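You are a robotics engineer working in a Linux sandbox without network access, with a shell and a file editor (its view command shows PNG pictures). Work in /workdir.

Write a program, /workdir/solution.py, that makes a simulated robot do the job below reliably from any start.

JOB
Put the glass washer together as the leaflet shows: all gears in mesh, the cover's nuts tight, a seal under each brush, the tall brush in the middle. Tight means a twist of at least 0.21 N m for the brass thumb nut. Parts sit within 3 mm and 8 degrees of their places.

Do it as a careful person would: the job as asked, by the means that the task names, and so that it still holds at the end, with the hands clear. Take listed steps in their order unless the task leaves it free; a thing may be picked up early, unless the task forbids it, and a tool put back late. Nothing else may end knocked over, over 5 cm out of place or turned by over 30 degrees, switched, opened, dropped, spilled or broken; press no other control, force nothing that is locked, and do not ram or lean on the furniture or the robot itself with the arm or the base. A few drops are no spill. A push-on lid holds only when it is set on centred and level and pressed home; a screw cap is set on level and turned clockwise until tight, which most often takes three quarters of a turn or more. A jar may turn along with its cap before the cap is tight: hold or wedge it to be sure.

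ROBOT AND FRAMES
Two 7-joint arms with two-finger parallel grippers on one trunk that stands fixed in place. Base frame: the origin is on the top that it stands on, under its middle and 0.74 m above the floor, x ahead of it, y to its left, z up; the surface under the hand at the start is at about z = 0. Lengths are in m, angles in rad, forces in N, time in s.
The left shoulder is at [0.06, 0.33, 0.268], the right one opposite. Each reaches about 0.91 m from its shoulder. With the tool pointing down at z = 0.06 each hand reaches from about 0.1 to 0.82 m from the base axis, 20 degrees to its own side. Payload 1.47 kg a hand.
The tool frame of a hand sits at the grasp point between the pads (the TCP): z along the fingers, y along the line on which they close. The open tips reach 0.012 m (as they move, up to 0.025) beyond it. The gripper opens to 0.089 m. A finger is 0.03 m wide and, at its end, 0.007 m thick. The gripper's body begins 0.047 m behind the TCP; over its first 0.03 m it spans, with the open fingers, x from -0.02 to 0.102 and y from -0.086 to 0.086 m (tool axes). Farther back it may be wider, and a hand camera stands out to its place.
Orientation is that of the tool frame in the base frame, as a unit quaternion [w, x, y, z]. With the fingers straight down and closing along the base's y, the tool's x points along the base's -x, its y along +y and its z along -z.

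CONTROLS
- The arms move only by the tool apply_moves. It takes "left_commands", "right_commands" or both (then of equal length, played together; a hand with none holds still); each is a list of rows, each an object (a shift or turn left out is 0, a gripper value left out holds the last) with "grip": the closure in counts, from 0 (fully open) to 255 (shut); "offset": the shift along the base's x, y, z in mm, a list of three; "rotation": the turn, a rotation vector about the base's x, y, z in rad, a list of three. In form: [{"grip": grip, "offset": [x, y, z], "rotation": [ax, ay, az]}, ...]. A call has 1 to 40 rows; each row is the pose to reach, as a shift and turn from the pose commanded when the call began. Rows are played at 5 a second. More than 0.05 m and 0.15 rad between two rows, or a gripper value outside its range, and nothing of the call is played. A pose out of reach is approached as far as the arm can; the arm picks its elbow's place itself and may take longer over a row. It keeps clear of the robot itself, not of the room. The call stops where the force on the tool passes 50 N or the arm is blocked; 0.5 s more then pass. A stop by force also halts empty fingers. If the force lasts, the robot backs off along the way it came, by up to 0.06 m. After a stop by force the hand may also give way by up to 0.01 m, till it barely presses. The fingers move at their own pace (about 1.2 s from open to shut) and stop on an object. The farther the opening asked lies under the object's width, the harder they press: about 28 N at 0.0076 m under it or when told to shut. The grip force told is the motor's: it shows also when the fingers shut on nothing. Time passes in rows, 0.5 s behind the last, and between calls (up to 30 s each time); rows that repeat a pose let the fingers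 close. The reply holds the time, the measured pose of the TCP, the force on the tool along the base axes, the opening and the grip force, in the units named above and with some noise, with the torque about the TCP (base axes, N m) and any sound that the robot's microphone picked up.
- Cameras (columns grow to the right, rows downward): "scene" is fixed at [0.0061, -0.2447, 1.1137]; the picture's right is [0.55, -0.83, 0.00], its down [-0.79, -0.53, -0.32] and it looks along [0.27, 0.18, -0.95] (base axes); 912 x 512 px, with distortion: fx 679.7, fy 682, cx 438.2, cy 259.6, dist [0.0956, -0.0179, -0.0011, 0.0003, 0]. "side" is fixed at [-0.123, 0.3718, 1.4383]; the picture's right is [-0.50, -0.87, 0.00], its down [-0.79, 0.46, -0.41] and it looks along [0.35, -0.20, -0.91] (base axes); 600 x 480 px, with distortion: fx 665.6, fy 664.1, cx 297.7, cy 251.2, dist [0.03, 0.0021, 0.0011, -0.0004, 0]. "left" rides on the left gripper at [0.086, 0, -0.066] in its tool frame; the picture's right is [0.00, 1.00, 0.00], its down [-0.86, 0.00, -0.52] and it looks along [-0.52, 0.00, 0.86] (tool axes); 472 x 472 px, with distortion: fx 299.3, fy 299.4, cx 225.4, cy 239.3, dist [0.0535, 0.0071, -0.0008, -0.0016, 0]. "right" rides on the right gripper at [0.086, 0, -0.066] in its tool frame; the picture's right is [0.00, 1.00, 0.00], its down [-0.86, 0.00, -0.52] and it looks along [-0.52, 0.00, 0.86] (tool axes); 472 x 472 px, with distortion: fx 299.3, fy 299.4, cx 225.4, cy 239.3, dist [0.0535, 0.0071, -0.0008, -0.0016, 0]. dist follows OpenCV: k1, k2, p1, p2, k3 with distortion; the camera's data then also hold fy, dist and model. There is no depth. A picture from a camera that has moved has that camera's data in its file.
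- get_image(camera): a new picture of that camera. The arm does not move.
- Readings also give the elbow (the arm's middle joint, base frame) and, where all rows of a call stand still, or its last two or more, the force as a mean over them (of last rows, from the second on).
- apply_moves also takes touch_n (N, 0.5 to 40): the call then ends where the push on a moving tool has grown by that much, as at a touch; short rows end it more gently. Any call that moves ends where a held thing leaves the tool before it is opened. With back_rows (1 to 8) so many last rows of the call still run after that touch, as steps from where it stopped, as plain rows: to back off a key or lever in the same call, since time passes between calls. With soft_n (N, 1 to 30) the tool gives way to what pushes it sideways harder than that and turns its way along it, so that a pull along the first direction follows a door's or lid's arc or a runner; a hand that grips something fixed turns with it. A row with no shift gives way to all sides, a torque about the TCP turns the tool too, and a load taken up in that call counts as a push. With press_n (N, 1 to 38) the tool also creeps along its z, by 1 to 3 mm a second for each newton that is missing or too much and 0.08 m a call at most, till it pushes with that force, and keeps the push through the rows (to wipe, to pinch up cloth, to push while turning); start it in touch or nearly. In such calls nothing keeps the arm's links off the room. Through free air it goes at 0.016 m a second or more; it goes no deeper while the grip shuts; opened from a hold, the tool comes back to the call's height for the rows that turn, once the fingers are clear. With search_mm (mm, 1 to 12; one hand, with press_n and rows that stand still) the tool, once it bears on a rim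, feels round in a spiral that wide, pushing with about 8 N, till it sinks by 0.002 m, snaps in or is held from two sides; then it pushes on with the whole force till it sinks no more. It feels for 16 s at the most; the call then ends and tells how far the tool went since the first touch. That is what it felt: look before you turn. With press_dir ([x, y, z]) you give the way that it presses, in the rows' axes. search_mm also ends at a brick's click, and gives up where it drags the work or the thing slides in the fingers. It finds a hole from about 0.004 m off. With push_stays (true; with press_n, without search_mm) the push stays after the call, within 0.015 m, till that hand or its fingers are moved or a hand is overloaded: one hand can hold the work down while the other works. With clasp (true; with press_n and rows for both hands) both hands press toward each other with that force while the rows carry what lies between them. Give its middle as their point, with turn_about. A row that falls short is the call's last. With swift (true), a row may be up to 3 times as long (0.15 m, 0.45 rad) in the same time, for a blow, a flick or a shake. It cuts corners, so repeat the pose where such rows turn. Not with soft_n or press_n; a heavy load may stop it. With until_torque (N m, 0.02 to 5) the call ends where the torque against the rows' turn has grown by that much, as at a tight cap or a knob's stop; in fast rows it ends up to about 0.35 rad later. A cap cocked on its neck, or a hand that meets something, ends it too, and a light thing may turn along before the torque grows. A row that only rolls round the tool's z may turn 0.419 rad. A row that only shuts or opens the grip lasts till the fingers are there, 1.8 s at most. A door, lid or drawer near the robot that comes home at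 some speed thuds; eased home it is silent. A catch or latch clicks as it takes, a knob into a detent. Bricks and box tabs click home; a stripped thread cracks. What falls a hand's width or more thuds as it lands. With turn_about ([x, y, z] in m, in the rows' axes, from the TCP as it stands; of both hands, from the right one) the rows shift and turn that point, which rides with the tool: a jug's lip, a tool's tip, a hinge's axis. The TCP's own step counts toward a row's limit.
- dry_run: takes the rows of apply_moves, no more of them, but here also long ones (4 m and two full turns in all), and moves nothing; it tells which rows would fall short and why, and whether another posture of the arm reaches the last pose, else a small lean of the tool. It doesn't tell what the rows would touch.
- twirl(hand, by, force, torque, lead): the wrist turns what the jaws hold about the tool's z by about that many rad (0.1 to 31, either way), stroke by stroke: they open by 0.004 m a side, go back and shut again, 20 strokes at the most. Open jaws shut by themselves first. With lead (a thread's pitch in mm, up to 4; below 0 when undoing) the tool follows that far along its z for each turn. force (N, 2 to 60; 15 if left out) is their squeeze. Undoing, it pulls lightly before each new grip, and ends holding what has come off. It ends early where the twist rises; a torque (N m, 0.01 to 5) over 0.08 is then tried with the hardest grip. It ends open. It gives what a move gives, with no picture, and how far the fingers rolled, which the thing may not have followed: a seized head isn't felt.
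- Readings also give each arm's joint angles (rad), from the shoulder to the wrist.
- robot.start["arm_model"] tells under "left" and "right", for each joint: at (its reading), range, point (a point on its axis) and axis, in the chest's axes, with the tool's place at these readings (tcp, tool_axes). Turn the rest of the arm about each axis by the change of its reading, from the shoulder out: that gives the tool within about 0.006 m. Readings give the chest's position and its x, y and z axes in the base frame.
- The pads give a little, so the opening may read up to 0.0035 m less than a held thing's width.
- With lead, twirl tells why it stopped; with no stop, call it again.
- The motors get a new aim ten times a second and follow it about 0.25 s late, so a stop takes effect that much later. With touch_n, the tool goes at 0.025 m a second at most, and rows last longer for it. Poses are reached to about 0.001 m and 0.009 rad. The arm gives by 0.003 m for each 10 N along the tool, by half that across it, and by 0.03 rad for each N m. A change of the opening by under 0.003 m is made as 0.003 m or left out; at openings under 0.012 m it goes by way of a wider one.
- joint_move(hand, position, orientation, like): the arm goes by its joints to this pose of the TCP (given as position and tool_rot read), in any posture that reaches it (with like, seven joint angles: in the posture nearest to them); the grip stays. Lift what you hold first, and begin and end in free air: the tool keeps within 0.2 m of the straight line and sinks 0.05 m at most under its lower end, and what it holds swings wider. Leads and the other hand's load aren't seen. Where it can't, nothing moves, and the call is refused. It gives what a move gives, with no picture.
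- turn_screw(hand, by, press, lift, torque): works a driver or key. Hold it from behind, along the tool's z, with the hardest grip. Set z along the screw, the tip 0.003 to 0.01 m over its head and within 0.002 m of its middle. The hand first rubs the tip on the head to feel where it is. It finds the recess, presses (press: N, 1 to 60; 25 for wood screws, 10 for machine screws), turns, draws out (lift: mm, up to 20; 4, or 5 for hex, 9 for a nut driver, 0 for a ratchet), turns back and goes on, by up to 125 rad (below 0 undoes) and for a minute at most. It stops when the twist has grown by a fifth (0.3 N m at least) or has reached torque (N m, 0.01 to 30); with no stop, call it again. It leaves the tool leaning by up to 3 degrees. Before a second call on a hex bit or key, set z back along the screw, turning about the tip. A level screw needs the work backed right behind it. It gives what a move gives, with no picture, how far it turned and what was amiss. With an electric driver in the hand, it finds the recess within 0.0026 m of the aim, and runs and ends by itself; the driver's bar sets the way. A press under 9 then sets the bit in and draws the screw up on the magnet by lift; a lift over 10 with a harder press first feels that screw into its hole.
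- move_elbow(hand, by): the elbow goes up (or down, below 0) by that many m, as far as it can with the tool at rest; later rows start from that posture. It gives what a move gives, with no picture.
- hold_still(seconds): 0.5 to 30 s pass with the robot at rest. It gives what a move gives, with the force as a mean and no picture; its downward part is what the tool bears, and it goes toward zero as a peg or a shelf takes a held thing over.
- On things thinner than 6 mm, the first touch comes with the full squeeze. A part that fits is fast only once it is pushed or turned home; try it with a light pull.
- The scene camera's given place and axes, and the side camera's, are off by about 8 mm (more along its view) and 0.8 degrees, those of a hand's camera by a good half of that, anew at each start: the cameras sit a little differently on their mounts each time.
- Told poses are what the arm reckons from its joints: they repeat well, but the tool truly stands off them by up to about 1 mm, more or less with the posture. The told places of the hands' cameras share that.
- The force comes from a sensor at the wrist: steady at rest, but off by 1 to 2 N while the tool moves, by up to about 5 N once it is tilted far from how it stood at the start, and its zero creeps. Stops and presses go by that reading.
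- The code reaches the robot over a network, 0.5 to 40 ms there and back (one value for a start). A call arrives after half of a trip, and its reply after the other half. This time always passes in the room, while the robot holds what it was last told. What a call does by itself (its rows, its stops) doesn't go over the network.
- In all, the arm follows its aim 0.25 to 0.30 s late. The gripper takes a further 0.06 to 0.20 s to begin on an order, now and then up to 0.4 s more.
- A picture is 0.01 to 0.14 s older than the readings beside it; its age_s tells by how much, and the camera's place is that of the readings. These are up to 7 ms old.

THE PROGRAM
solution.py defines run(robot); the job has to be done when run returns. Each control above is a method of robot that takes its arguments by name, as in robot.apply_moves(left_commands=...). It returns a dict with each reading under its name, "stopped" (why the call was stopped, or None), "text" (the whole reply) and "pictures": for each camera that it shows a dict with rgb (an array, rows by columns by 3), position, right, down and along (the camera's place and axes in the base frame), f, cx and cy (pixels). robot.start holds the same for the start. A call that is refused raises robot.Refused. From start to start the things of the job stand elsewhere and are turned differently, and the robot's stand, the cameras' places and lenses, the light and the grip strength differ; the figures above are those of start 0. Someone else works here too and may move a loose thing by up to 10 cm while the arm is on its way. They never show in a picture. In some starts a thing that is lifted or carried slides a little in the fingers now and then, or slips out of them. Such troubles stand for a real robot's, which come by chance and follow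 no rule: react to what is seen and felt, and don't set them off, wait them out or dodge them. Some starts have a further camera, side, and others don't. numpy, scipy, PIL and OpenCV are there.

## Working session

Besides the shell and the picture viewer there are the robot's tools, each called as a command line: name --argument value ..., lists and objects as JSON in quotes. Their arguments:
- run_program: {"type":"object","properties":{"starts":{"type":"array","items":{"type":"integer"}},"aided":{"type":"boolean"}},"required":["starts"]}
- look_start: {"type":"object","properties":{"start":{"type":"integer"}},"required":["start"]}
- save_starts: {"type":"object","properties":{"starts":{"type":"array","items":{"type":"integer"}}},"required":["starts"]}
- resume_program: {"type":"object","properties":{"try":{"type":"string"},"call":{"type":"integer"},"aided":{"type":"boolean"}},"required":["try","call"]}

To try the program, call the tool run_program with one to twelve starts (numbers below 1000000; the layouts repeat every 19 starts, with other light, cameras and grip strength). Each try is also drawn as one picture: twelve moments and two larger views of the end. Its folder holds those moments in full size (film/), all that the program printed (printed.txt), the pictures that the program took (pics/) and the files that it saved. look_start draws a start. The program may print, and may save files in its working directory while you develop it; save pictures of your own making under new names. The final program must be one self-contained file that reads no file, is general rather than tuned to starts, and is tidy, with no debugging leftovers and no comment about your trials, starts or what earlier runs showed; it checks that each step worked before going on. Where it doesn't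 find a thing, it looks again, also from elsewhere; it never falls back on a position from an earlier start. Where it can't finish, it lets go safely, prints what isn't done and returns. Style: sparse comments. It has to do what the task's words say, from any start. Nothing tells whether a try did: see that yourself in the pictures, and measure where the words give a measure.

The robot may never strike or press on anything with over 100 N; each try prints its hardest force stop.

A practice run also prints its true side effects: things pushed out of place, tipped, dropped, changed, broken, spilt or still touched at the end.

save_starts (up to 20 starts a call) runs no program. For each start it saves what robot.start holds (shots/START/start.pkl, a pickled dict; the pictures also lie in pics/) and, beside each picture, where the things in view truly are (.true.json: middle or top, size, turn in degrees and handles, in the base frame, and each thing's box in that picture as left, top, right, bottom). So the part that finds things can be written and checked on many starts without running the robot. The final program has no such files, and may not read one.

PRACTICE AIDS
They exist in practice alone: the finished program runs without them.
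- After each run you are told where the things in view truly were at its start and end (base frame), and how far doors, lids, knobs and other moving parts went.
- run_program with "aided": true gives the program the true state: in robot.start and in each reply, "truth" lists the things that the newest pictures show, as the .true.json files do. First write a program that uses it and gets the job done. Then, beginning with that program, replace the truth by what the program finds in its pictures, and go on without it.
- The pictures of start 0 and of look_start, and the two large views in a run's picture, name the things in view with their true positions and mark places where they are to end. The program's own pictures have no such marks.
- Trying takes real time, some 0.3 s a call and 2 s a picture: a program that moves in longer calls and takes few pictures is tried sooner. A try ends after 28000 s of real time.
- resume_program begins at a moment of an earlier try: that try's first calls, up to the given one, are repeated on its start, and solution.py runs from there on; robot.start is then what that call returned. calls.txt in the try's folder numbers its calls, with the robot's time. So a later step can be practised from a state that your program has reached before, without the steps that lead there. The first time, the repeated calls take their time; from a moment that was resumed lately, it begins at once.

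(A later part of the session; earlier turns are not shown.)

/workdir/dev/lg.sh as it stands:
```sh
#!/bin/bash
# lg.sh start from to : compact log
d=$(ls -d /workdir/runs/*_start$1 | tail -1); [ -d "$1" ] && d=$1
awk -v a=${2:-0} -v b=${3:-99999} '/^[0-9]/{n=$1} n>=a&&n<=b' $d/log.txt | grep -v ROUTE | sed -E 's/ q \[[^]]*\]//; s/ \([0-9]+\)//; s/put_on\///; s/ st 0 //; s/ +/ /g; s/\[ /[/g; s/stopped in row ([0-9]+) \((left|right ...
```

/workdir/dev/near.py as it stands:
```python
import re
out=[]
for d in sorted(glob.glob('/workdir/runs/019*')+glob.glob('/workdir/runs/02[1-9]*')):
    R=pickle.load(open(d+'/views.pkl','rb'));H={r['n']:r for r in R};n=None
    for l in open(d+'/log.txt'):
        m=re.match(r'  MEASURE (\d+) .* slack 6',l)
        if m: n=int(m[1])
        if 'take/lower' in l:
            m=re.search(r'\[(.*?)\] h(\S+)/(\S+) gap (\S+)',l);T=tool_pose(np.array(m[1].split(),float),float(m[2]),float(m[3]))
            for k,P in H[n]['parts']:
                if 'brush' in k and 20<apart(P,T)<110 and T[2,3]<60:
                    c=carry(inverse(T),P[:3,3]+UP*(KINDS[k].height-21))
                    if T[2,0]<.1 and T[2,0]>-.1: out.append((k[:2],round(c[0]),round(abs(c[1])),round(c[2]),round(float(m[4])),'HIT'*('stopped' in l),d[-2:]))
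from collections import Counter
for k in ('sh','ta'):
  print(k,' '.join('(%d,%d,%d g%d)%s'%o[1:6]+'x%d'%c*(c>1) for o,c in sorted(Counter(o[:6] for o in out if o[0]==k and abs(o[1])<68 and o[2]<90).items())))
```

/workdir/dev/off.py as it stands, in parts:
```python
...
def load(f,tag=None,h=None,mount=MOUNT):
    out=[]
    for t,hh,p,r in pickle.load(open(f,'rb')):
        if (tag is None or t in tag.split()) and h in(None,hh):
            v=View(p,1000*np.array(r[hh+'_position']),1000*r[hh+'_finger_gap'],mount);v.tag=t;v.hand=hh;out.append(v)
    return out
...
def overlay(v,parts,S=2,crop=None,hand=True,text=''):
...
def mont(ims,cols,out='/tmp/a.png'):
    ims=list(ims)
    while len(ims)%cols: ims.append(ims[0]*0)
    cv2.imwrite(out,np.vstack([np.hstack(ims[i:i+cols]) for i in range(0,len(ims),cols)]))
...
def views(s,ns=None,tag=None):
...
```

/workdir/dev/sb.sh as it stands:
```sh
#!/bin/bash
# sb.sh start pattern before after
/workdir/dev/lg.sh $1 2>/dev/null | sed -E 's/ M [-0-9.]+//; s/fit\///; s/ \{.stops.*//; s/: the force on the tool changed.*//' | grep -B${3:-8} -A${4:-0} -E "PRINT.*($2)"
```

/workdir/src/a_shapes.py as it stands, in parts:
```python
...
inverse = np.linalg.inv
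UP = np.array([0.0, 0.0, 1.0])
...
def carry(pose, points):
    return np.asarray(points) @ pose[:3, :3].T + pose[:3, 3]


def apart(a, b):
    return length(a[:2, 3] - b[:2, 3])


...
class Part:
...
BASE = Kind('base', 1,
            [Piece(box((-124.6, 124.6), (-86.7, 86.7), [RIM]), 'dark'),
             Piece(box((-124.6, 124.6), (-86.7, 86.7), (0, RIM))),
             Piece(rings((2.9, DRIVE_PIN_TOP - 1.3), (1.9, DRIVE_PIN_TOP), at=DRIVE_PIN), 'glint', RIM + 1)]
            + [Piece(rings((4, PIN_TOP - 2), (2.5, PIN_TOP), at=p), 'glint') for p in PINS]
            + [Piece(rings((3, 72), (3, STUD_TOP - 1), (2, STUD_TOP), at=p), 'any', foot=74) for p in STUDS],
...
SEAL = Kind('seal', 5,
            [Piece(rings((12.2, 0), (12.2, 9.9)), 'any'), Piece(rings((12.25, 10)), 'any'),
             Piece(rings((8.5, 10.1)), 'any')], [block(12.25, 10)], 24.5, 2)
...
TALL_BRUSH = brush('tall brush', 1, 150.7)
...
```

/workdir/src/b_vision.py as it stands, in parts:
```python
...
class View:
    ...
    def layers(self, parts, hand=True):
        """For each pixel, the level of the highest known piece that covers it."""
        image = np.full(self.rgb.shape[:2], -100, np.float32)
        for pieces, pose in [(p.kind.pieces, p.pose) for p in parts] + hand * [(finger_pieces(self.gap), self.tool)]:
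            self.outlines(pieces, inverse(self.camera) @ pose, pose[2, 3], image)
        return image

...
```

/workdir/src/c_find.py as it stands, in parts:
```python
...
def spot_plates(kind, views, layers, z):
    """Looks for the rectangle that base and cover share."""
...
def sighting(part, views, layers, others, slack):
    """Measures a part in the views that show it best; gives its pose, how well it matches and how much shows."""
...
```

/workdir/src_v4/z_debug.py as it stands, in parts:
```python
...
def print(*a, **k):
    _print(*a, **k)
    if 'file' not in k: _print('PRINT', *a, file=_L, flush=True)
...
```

View /tmp/a.png

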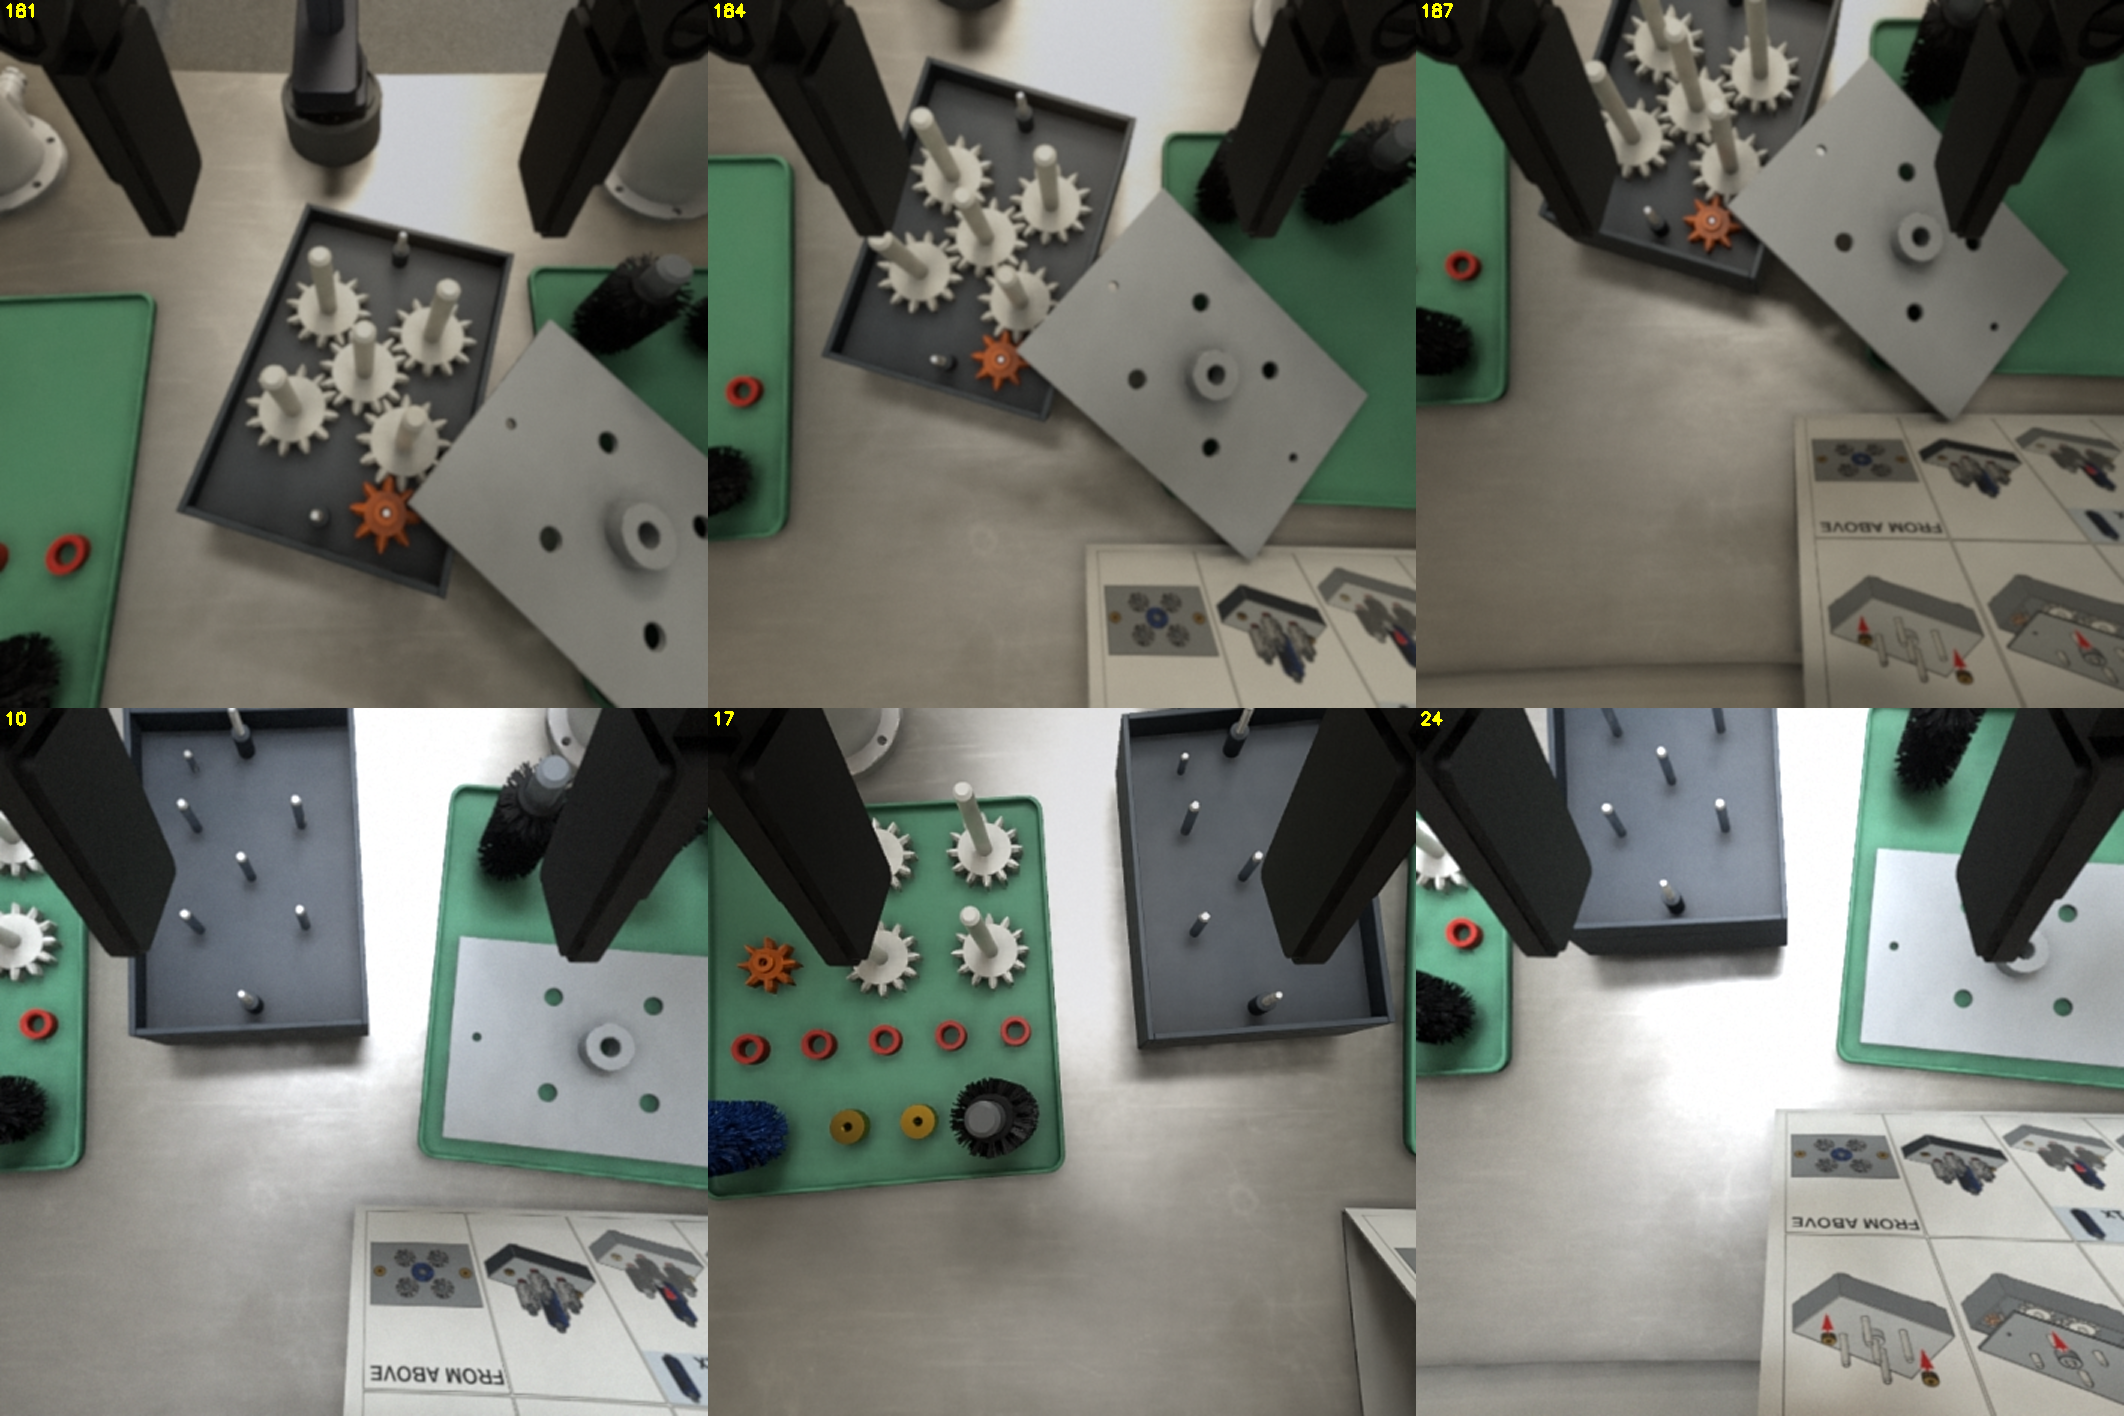

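```bash
cd /workdir/dev; for s in 43 71 75 80; do W=110 ./sb.sh $s 'slipped' 4 0 | cut -c1-100; done; echo; W=130 ./sb.sh 83 'not in the hand' 12 0;  W=130 ./sb.sh 109 'missed|fell' 7 0; W=130 ./sb.sh 110 'missed' 6 0;  W=130 ./sb.sh 111 'missed' 3 0; W=130 ./sb.sh 76 'met some' 2 0; ./py < near.py | tr ' ' '\n' | grep -B1 HIT | tr '\n' ' '
```

```text
591 845.6 r take/settle [487. -254.4 167.2] h0.0/14.9 gap 33.5 g 0.0 F [0.4 -0.3 0.3]
592 848.0 r take/lower [486.6 -254.7 124.6] h0.0/14.9 gap 33.5 g 0.2 F [0.4 -0.2 0.5]
593 849.3 r take/grip [486.6 -254.7 124.6] h0.0/14.9 gap 21.6 g 28.3 F [0.6 -0.4 0.5]
594 850.7 r take/rise [487.5 -254.4 168. ] h0.0/15.1 gap 0.0 g 20.0 F [0.7 0.1 0.4]STOP5: the hel
PRINT Setback: the short brush slipped out of the hand
160 245.4 r fetch/take/settle [189.1 -140.8 140.6] h29.8/-0.1 gap 33.4 g 0.0 F [-0.2 -0.4 -0.6] 
161 248.4 r fetch/take/lower [189.8 -141. 80.4] h29.8/-0.1 gap 33.4 g 0.1 F [-0.4 -0.8 -0.5] st 1 
162 249.7 r fetch/take/lift/grip [189.8 -141. 80.3] h29.8/-0.1 gap 14.1 g 27.3 F [-0.1 -0.5 -0.5] s
163 251.5 r fetch/take/lift/rise [189.5 -141.2 150. ] h29.8/-0.1 gap 0.0 g 19.0 F [-0.6 -0.5 -0.6]S
PRINT Setback: the gear slipped out of the hand
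270 411.9 r fetch/take/settle [492.6 -205.3 70.3] h-55.0/-0.1 gap 37.2 g 0.0 F [0.2 -0.9 0.4] 
271 414.1 r fetch/take/lower [492.7 -205.3 34.1] h-55.0/-0.1 gap 37.2 g 0.1 F [0.2 -0.4 0.1] 
272 415.4 r fetch/take/lift/grip [492.6 -205.3 34. ] h-55.0/-0.1 gap 27.2 g 27.9 F [0. -0.7 0.2] 
273 417.5 r fetch/take/lift/rise [492.9 -204.8 104.7] h-55.0/-0.1 gap 0.0 g 9.1 F [-0.4 -0.5 -0.1]
PRINT Setback: the nut slipped out of the hand
590 859.0 r fetch/take/settle [404.2 -447.8 209.4] h29.8/40.1 gap 33.7 g 0.0 F [-1.6 -0.4 0.8] 
591 861.4 r fetch/take/lower [404.6 -447.3 165. ] h30.0/40.0 gap 33.7 g 0.0 F [-1.6 -0.1 0.6] 
592 862.5 r fetch/take/lift/grip [404.6 -447.4 165.1] h30.0/40.1 gap 21.6 g 27.6 F [-1.4 -0.3 0.9]
593 864.0 r fetch/take/lift/rise [404. -448. 223.5] h29.8/40.1 gap 0.0 g 23.0 F [-1.3 -0.4 0.7]STO
PRINT Setback: the tall brush slipped out of the hand

486 682.4 r fetch/take/lift/grip [438.8 -123.1 32.8] h-174.8/-0.0 gap 16.5 g 17.6 F [-0.4 -0.4 0.8] 
487 683.3 r fetch/take/lift/grip [438.8 -123.1 32.3] h-174.8/-0.0 gap 34.0 g 0.0 F [-0.4 -0.5 0.7] 
488 684.2 r fetch/take/lift/grip [438.8 -123. 32.6] h-174.8/-0.0 gap 19.7 g 9.9 F [-0.3 -0.5 0.8] 
489 685.1 r fetch/take/lift/rise [438.3 -123.1 59.5] h-174.8/-0.1 gap 20.5 g 0.1 F [-0.6 -0.4 0.4]STOP3: the held thin
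490 686.6 r fetch/take/lift/rise [438.3 -123.8 102. ] h-174.8/-0.1 gap 20.5 g 0.0 F [-0.3 -0.5 0.3] 
491 687.7 r insert/travel [438.3 -123.6 130. ] h-174.8/-0.1 gap 20.5 g 0.1 F [-0.4 -0.7 0.4] 
492 691.1 r insert/travel [348.4 9.4 193.6] h64.9/0.2 gap 20.5 g 0.1 F [-0.4 -0.4 0.6] 
493 692.1 r insert [348.4 9.2 193.2] h64.9/0.2 gap 20.5 g 0.1 F [-0.4 -0.6 0.5] 
 HELD 494 seal [0. -0.04 6.42] [0. -0. 0.] share 0.38
 HELD 494 seal [1.55 0.06 -5.94] [0. -488. -0.] share 0.36
 HELD 494 seal [-2.6 -0.02 -0.06] [0. -479. -0.] share 0.42
 HELD 494 seal [4.19 0.06 -11.24] [-0. -315. 0.] share 0.45
PRINT Setback: the seal is not in the hand as it should be
449 658.7 r fetch/take/lower [350.2 -30.3 32.3] h-44.9/0.2 gap 34.0 g 0.0 F [0.3 0.4 0.3] 
450 659.8 r fetch/take/lift/grip [350.3 -30.2 32.3] h-44.9/0.2 gap 20.0 g 0.2 F [0.5 0.4 0.5] 
451 660.6 r fetch/take/lift/grip [350.2 -30.2 32.3] h-44.9/0.2 gap 20.0 g 0.0 F [0.6 0.4 0.3] 
452 661.9 r fetch/take/lift/grip [350.2 -30.2 32.3] h-44.9/0.2 gap 17.3 g 0.1 F [0.5 0.5 0.3] 
453 663.0 r fetch/take/lift/grip [350.2 -30.2 32.3] h-44.9/0.2 gap 34.0 g 0.0 F [0.6 0.6 0.3] 
454 664.1 r fetch/take/lift/grip [350.2 -30.2 32.3] h-44.9/0.2 gap 21.3 g 0.0 F [0.6 0.5 0.2] 
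455 665.4 r fetch/take/lift/grip [350.2 -30.2 32.3] h-44.9/0.2 gap 18.0 g 0.1 F [0.5 0.4 0.4] 
PRINT Setback: the fingers missed the seal
--
484 707.7 r push_home/reach_over/grip [253.7 189.3 173.4] h85.1/0.2 gap 7.3 g 0.0 F [0.4 0.5 0.2] 
485 708.6 r push_home/bear_down [253.3 189. 170.3] h85.1/0.1 gap 7.3 g 0.1 F [0.4 0.2 0.3] 
486 709.6 r push_home/bear_down [253.1 188.7 167.3] h85.1/0.1 gap 7.3 g 0.1 F [0.3 0.6 0.1] 
487 710.5 r push_home/bear_down [253.2 189. 163.6] h85.1/0.1 gap 7.3 g 0.0 F [0.2 0.3 0.2] 
488 711.5 r push_home/bear_down [253.3 188.9 161.4] h85.1/0.2 gap 7.3 g 0.1 F [0.3 0.4 0.2] 
489 712.2 r push_home/bear_down [253.2 189. 159.5] h85.1/0.1 gap 7.3 g 0.1 F [0.5 0.7 0.6] 
490 713.9 r push_home [253.4 189.3 172.5] h85.1/0.1 gap 7.3 g 0.1 F [0.4 0.5 0. ] 
PRINT Setback: the seal fell off its shaft
604 820.6 r fetch/take/lower [346.1 -163.5 31.7] h-175.1/0.1 gap 33.7 g 0.1 F [0.4 0.8 0.4] 
605 821.7 r fetch/take/lift/grip [346.2 -163.5 31.6] h-175.1/-0.0 gap 19.6 g 0.0 F [0.4 0.8 0.2] 
606 822.4 r fetch/take/lift/grip [346.2 -163.5 31.7] h-175.1/-0.0 gap 19.6 g 0.1 F [0.4 0.9 0.3] 
607 823.1 r fetch/take/lift/grip [346.2 -163.5 31.6] h-175.1/-0.0 gap 19.6 g 0.1 F [0.4 0.8 0.3] 
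608 823.9 r fetch/take/lift/grip [346.2 -163.5 31.6] h-175.1/-0.0 gap 19.6 g 0.0 F [0.5 0.8 0.5] 
609 824.6 r fetch/take/lift/grip [346.2 -163.5 31.6] h-175.1/-0.0 gap 19.6 g 0.1 F [0.5 0.8 0.3] 
PRINT Setback: the fingers missed the seal
256 389.9 r fetch/take/settle [469.8 -362.6 70.1] h-60.0/-0.1 gap 37.1 g 0.1 F [-0.3 -0.8 -0.2] 
257 392.0 r fetch/take/lower [469.8 -362.4 34. ] h-60.0/-0.1 gap 37.1 g 0.1 F [0. -0.9 -0.2] 
258 393.3 r fetch/take/lift/grip [469.7 -362.4 34. ] h-60.0/-0.1 gap 0.0 g 16.9 F [-0.3 -0.6 -0.3] 
PRINT Setback: the fingers missed the nut
487 728.8 r fetch/take/settle [387.2 -401. 81.4] h44.8/2.2 gap 34.5 g 0.1 F [-2.1 -1.8 28.7] 
488 730.8 r fetch/take/lower [377.7 -397.8 39.1] h45.0/-0.3 gap 34.5 g 0.2 F [0.2 0. 1.4]STOP7: the force on the tool c
PRINT Setback: the hand met something at the seal
(51,47,-49 g34)HIT (51,47,-48 g34)HIT (52,47,-49 g34)HIT (52,47,-49 g35)HIT (52,47,-48 g34)HIT (52,47,-47 g34)HIT (52,48,-48 g34)HITx3 (52,48,-47 g34)HIT (52,49,-48 g34)HIT -- (53,47,-50 g35)HIT -- (60,54,-96 g34)HIT 
```

```bash
cd /workdir/dev; grep -m4 MOUNT ../runs/022_start110/log.txt; ./py <<'E'
import re
for d in sorted(glob.glob('/workdir/runs/02[12]_*')):
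    R=pickle.load(open(d+'/views.pkl','rb'));V=list(views(d,[r['n'] for r in R[:4]]).values())
    V[0].mount=V[1].mount;V[2].mount=V[3].mount
    L=[v.layers([]) for v in V];B=R[-1]['parts'][0][1]
    o=[]
    for p in spot_plates(BASE,V,L,0):
        q,sh,shown=sighting(Part(BASE,p),V,L,[],10);o.append('%d:%.2f'%(apart(q,B),sh))
    print(d[-3:],*o,end=' | ')
E
```

```text
  MOUNT [-3.43  1.21  5.8 ] [ 1.41  0.81 -9.5 ]
  MOUNT [-0.47  2.66  7.39] [2.03 2.12 2.78]
  MOUNT [-0.64  3.03  6.93] [6.37 3.48 2.88]
  MOUNT [-4.13  1.49  5.29] [  4.33   6.31 -11.75]
t69 1:0.97 304:0.65 300:0.54 11:0.57 1:0.97 | t70 0:0.92 315:0.57 12:0.64 627:0.56 308:0.55 | t71 1:0.77 29:0.37 570:0.52 1:0.75 557:0.53 | t72 0:0.84 322:0.59 14:0.58 322:0.59 307:0.35 | t73 320:0.46 0:0.92 263:0.27 349:0.47 20:0.40 | t74 333:0.55 1:0.86 1:0.86 329:0.49 318:0.37 | t75 2:0.98 19:0.38 12:0.63 602:0.57 306:0.45 | t77 0:0.89 333:0.52 323:0.42 317:0.46 12:0.52 | t80 3:0.81 285:0.45 12:0.55 281:0.42 290:0.44 | t82 1:0.86 12:0.43 568:0.48 8:0.57 15:0.34 | t86 329:0.43 16:0.60 0:0.90 321:0.44 32:0.21 | t87 0:0.91 343:0.52 336:0.42 4:0.57 24:0.58 | 106 1:0.91 342:0.44 3:0.59 25:0.55 325:0.32 | 109 2:0.78 37:0.38 572:0.47 4:0.62 556:0.39 | 110 325:0.48 16:0.52 308:0.30 314:0.37 325:0.48 | 111 0:0.89 314:0.44 259:0.29 6:0.60 345:0.43 | t76 1:0.92 303:0.49 15:0.52 292:0.27 301:0.52 | t78 2:0.89 331:0.45 25:0.58 316:0.36 322:0.51 | t79 1:0.93 297:0.48 291:0.48 294:0.45 12:0.62 | t81 2:0.90 322:0.40 12:0.52 284:0.36 322:0.56 | t83 0:0.97 313:0.56 8:0.54 297:0.34 313:0.56 | t84 1:0.93 314:0.49 314:0.50 14:0.36 302:0.14 | t85 2:0.95 290:0.56 31:0.42 12:0.37 279:0.40 | t96 3:0.85 325:0.50 316:0.36 325:0.52 28:0.52 | 
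```

```bash
cd /workdir/dev; for d in ../runs/01[0239]_* ../runs/02[12]_*; do grep -H "left the tool" $d/log.txt 2>/dev/null| grep -E "rise|travel" | sed -E 's/.*runs\/(.*)\/log.txt:/\1 /; s/ F \[.*//; s/ +/ /g; s/fit\/put_on\///; s/\([0-9]+\) //'; done | cut -c1-120; W=130 ./lg.sh 76 483 488;  W=150 ./lg.sh 109 466 483 | cut -c1-120; ./py <<'E'
v=[x for x in views(76,range(480,490)).values()][0]
for p in v.parts:
    if p.kind is TALL_BRUSH: print(p.position, carry(inverse(v.tool),p.position+UP*130))
v2=list(views(109,range(466,484)).values())
mont([overlay(v,[p for p in v.parts if p.kind in(TALL_BRUSH,SEAL)],S=1.5)]+[overlay(x,[],S=1.5,hand=False) for x in v2[-2:]],3)
E
```

```text
012_start38 353 600.7 r fit/push_home/rise [234.5 17.8 173.2] h60.0/0.3 gap 18.5 g 0.1
012_start38 419 693.8 l fit/push_home/rise [280.5 54.4 173.4] h-40.0/0.2 gap 26.0 g 1.4
012_start41 420 707.9 l fit/push_home/rise [297.7 75.4 174.1] h-59.8/0.3 gap 11.5 g 0.1
012_start44 812 1037.0 r fit/push_home/rise [333.8 110.3 170.9] h77.1/0.1 gap 8.0 g 0.1
012_start44 865 1115.1 l fit/push_home/rise [291.5 149.3 173.5] h-35.2/-0.0 gap 18.9 g 0.1
012_start44 883 1138.8 l fit/push_home/rise [291.6 149.4 173.5] h-35.0/0.1 gap 25.2 g 1.0
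012_start44 902 1164.5 l fit/push_home/rise [292.3 148.3 173.4] h-34.7/0.0 gap 19.5 g 0.0
012_start45 429 710.1 l fit/push_home/rise [430.2 90.6 173.9] h-14.9/-0.0 gap 18.5 g 0.0
012_start49 473 763.2 r fit/push_home/rise [407.9 -27.4 173.6] h14.9/-0.0 gap 18.0 g 0.0
012_start49 500 799.9 r fit/push_home/rise [407.9 -27. 173.1] h15.1/0.1 gap 18.0 g 0.1
012_start54 417 689.5 r fit/push_home/rise [ 376.7 -118.6 174. ] h10.2/0.1 gap 18.9 g 0.0
013_start43 494 721.8 r take/rise [ 416.2 -252.8 54.4] h-40.1/0.0 gap 19.4 g 0.0
013_start43 594 850.7 r take/rise [ 487.5 -254.4 168. ] h0.0/15.1 gap 0.0 g 20.0
019_start57 579 812.6 l insert/travel [294.7 253.1 232.6] h-42.3/-13.6 gap 0.0 g 18.8
019_start57 627 882.3 r take/lift/rise [ 457.9 -390.8 205.9] h-60.1/40.0 gap 0.0 g 16.3
019_start61 161 235.5 r take/lift/rise [ 177.8 -252.1 128.8] h29.7/-30.0 gap 0.0 g 18.6
019_start61 497 720.1 r take/lift/rise [ 337.9 -290.4 54.8] h-25.2/0.0 gap 20.4 g 0.1
021_start71 163 251.5 r fetch/take/lift/rise [ 189.5 -141.2 150. ] h29.8/-0.1 gap 0.0 g 19.0
021_start75 273 417.5 r fetch/take/lift/rise [ 492.9 -204.8 104.7] h-55.0/-0.1 gap 0.0 g 9.1
021_start80 593 864.0 r fetch/take/lift/rise [ 404. -448. 223.5] h29.8/40.1 gap 0.0 g 23.0
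022_start109 473 691.7 r fetch/take/lift/rise [348. -88.6 56.3] h65.1/0.2 gap 19.5 g 0.1
022_start83 489 685.1 r fetch/take/lift/rise [ 438.3 -123.1 59.5] h-174.8/-0.1 gap 20.5 g 0.1
022_start84 175 262.0 l insert/travel [374. 149.7 190.7] h-60.5/-0.5 gap 0.0 g 14.4
483 726.3 r fit/fetch/take [395.6 -402.1 83.1] h44.6/2.0 gap 34.5 g 0.0 F [-4.7 -1.7 24.7] M -0.08 
 MEASURE 484 seal slack 6 [388.92 -401.45 5. ] moved [-0.28 -0.98] -0.00 share 0.86
 MEASURE 484 seal slack 18 [388.92 -401.45 5. ] moved [-0.28 -0.98] -0.00 share 0.85
485 727.2 r fit/fetch/take/settle [397.7 -403.2 82.3] h44.5/2.6 gap 34.5 g 0.1 F [-7.5 0. 32.7] M -0.07 
486 728.0 r fit/fetch/take/settle [389.5 -401.8 81.5] h44.7/2.3 gap 34.5 g 0.1 F [-2. -1.7 29.8] M -0.02 
487 728.8 r fit/fetch/take/settle [387.2 -401. 81.4] h44.8/2.2 gap 34.5 g 0.1 F [-2.1 -1.8 28.7] M -0.05 
488 730.8 r fit/fetch/take/lower [377.7 -397.8 39.1] h45.0/-0.3 gap 34.5 g 0.2 F [0.2 0. 1.4] M 0.02STOP7: the force on the tool c
PRINT Setback: the hand met something at the seal
466 684.7 r fit/fetch/take/travel [347.8 -87.7 149.4] h65.1/0.1 gap 18.0 g 0.0 F [0.4 0.6 0.2] M -0.01 
467 685.8 r fit/fetch/take/travel [347.3 -88.1 69.7] h65.1/-0.1 gap 34.0 g 0.0 F [0.4 0.5 0.3] M 0.00 
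468 686.8 r fit/fetch/take [347.3 -88.2 70.1] h65.1/0.1 gap 34.0 g 0.1 F [0.4 0.5 0.4] M -0.01 
 MEASURE 469 seal slack 6 [347.28 -87.98 5. ] moved [0.3 -0.5] -0.00 share 0.91
 MEASURE 469 seal slack 18 [347.28 -87.97 5. ] moved [0.3 -0.5] -0.00 share 0.90
470 687.7 r fit/fetch/take/settle [347.5 -88. 64.7] h65.1/-0.1 gap 34.0 g 0.1 F [0.4 0.5 0.2] M -0.01 
471 689.8 r fit/fetch/take/lower [347.8 -88.8 31.8] h65.1/-0.1 gap 34.0 g 0.0 F [0.3 0.5 0.4] M 0.00 
472 690.8 r fit/fetch/take/lift/grip [347.9 -88.6 32.2] h65.1/-0.1 gap 19.2 g 8.8 F [0.2 0.4 0.3] M 0.00 
473 691.7 r fit/fetch/take/lift/rise [348. -88.6 56.3] h65.1/0.2 gap 19.5 g 0.1 F [0.6 0.4 0.1] M -0.01STOP3: the held t
474 694.0 r fit/fetch/take/lift/rise [346.8 -88. 101.9] h65.1/0.0 gap 19.5 g 0.0 F [0.5 0.4 0.2] M -0.01 
475 695.2 r fit/insert/travel [347. -87.7 149.7] h65.1/0.2 gap 19.5 g 0.0 F [0.4 0.5 0. ] M -0.01 
476 697.0 r fit/insert/travel [253.2 189.3 191.7] h83.5/0.0 gap 19.5 g 0.0 F [0.4 0.5 0.2] M 0.00 
477 698.0 r fit/insert [254. 188.8 192.1] h83.5/-0.2 gap 19.5 g 0.0 F [0.3 0.5 0.4] M -0.01 
 HELD 478 seal [-0. 0.01 -3.08] [0. 0. 0.] share 0.21
 HELD 478 seal [-6.92 -0.01 -3.42] [-0. -538. 0.] share 0.21
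 HELD 478 seal [-0.38 0.02 -13.19] [0. -560. -0.] share 0.27
 HELD 478 seal [6.16 -0.02 -24.3 ] [0. 636. 0.] share 0.60
 MEASURE 478 cover slack 1.5 [294.26 147.05 68. ] moved [0.81 -0.28] 0.05 share 0.92
 MEASURE 478 shaft slack 2 [253.44 188.84 0. ] moved [-0.18 -0.33] -0.00 share 0.78
479 700.6 r fit/insert/settle [253.7 185.7 149.2] h83.6/-36.5 gap 19.5 g 0.1 F [0.3 1. 1.9] M -0.05 st 7 
480 702.0 r fit/insert/lower [253.2 185.7 138.1] h83.5/-36.7 gap 19.5 g 0.0 F [0.6 1. 1.9] M -0.07 st 7 
481 703.1 r fit/grip [253.2 185.8 138.1] h83.5/-36.7 gap 32.8 g 0.2 F [0.3 0.8 1.9] M -0.05 st 7 
482 704.1 r fit/rise [252.4 185.4 157.1] h83.5/-36.7 gap 32.8 g 0.0 F [0.5 0.9 1.5] M -0.07 st 8 
483 706.5 r fit/push_home/reach_over/travel [253.2 188.6 173.4] h85.1/0.2 gap 32.8 g 0.0 F [0.4 0.6 0.2] M -0.01 
[ 458.94 -393.24    5.  ] [ 53.09  40.54 -48.2 ]
```

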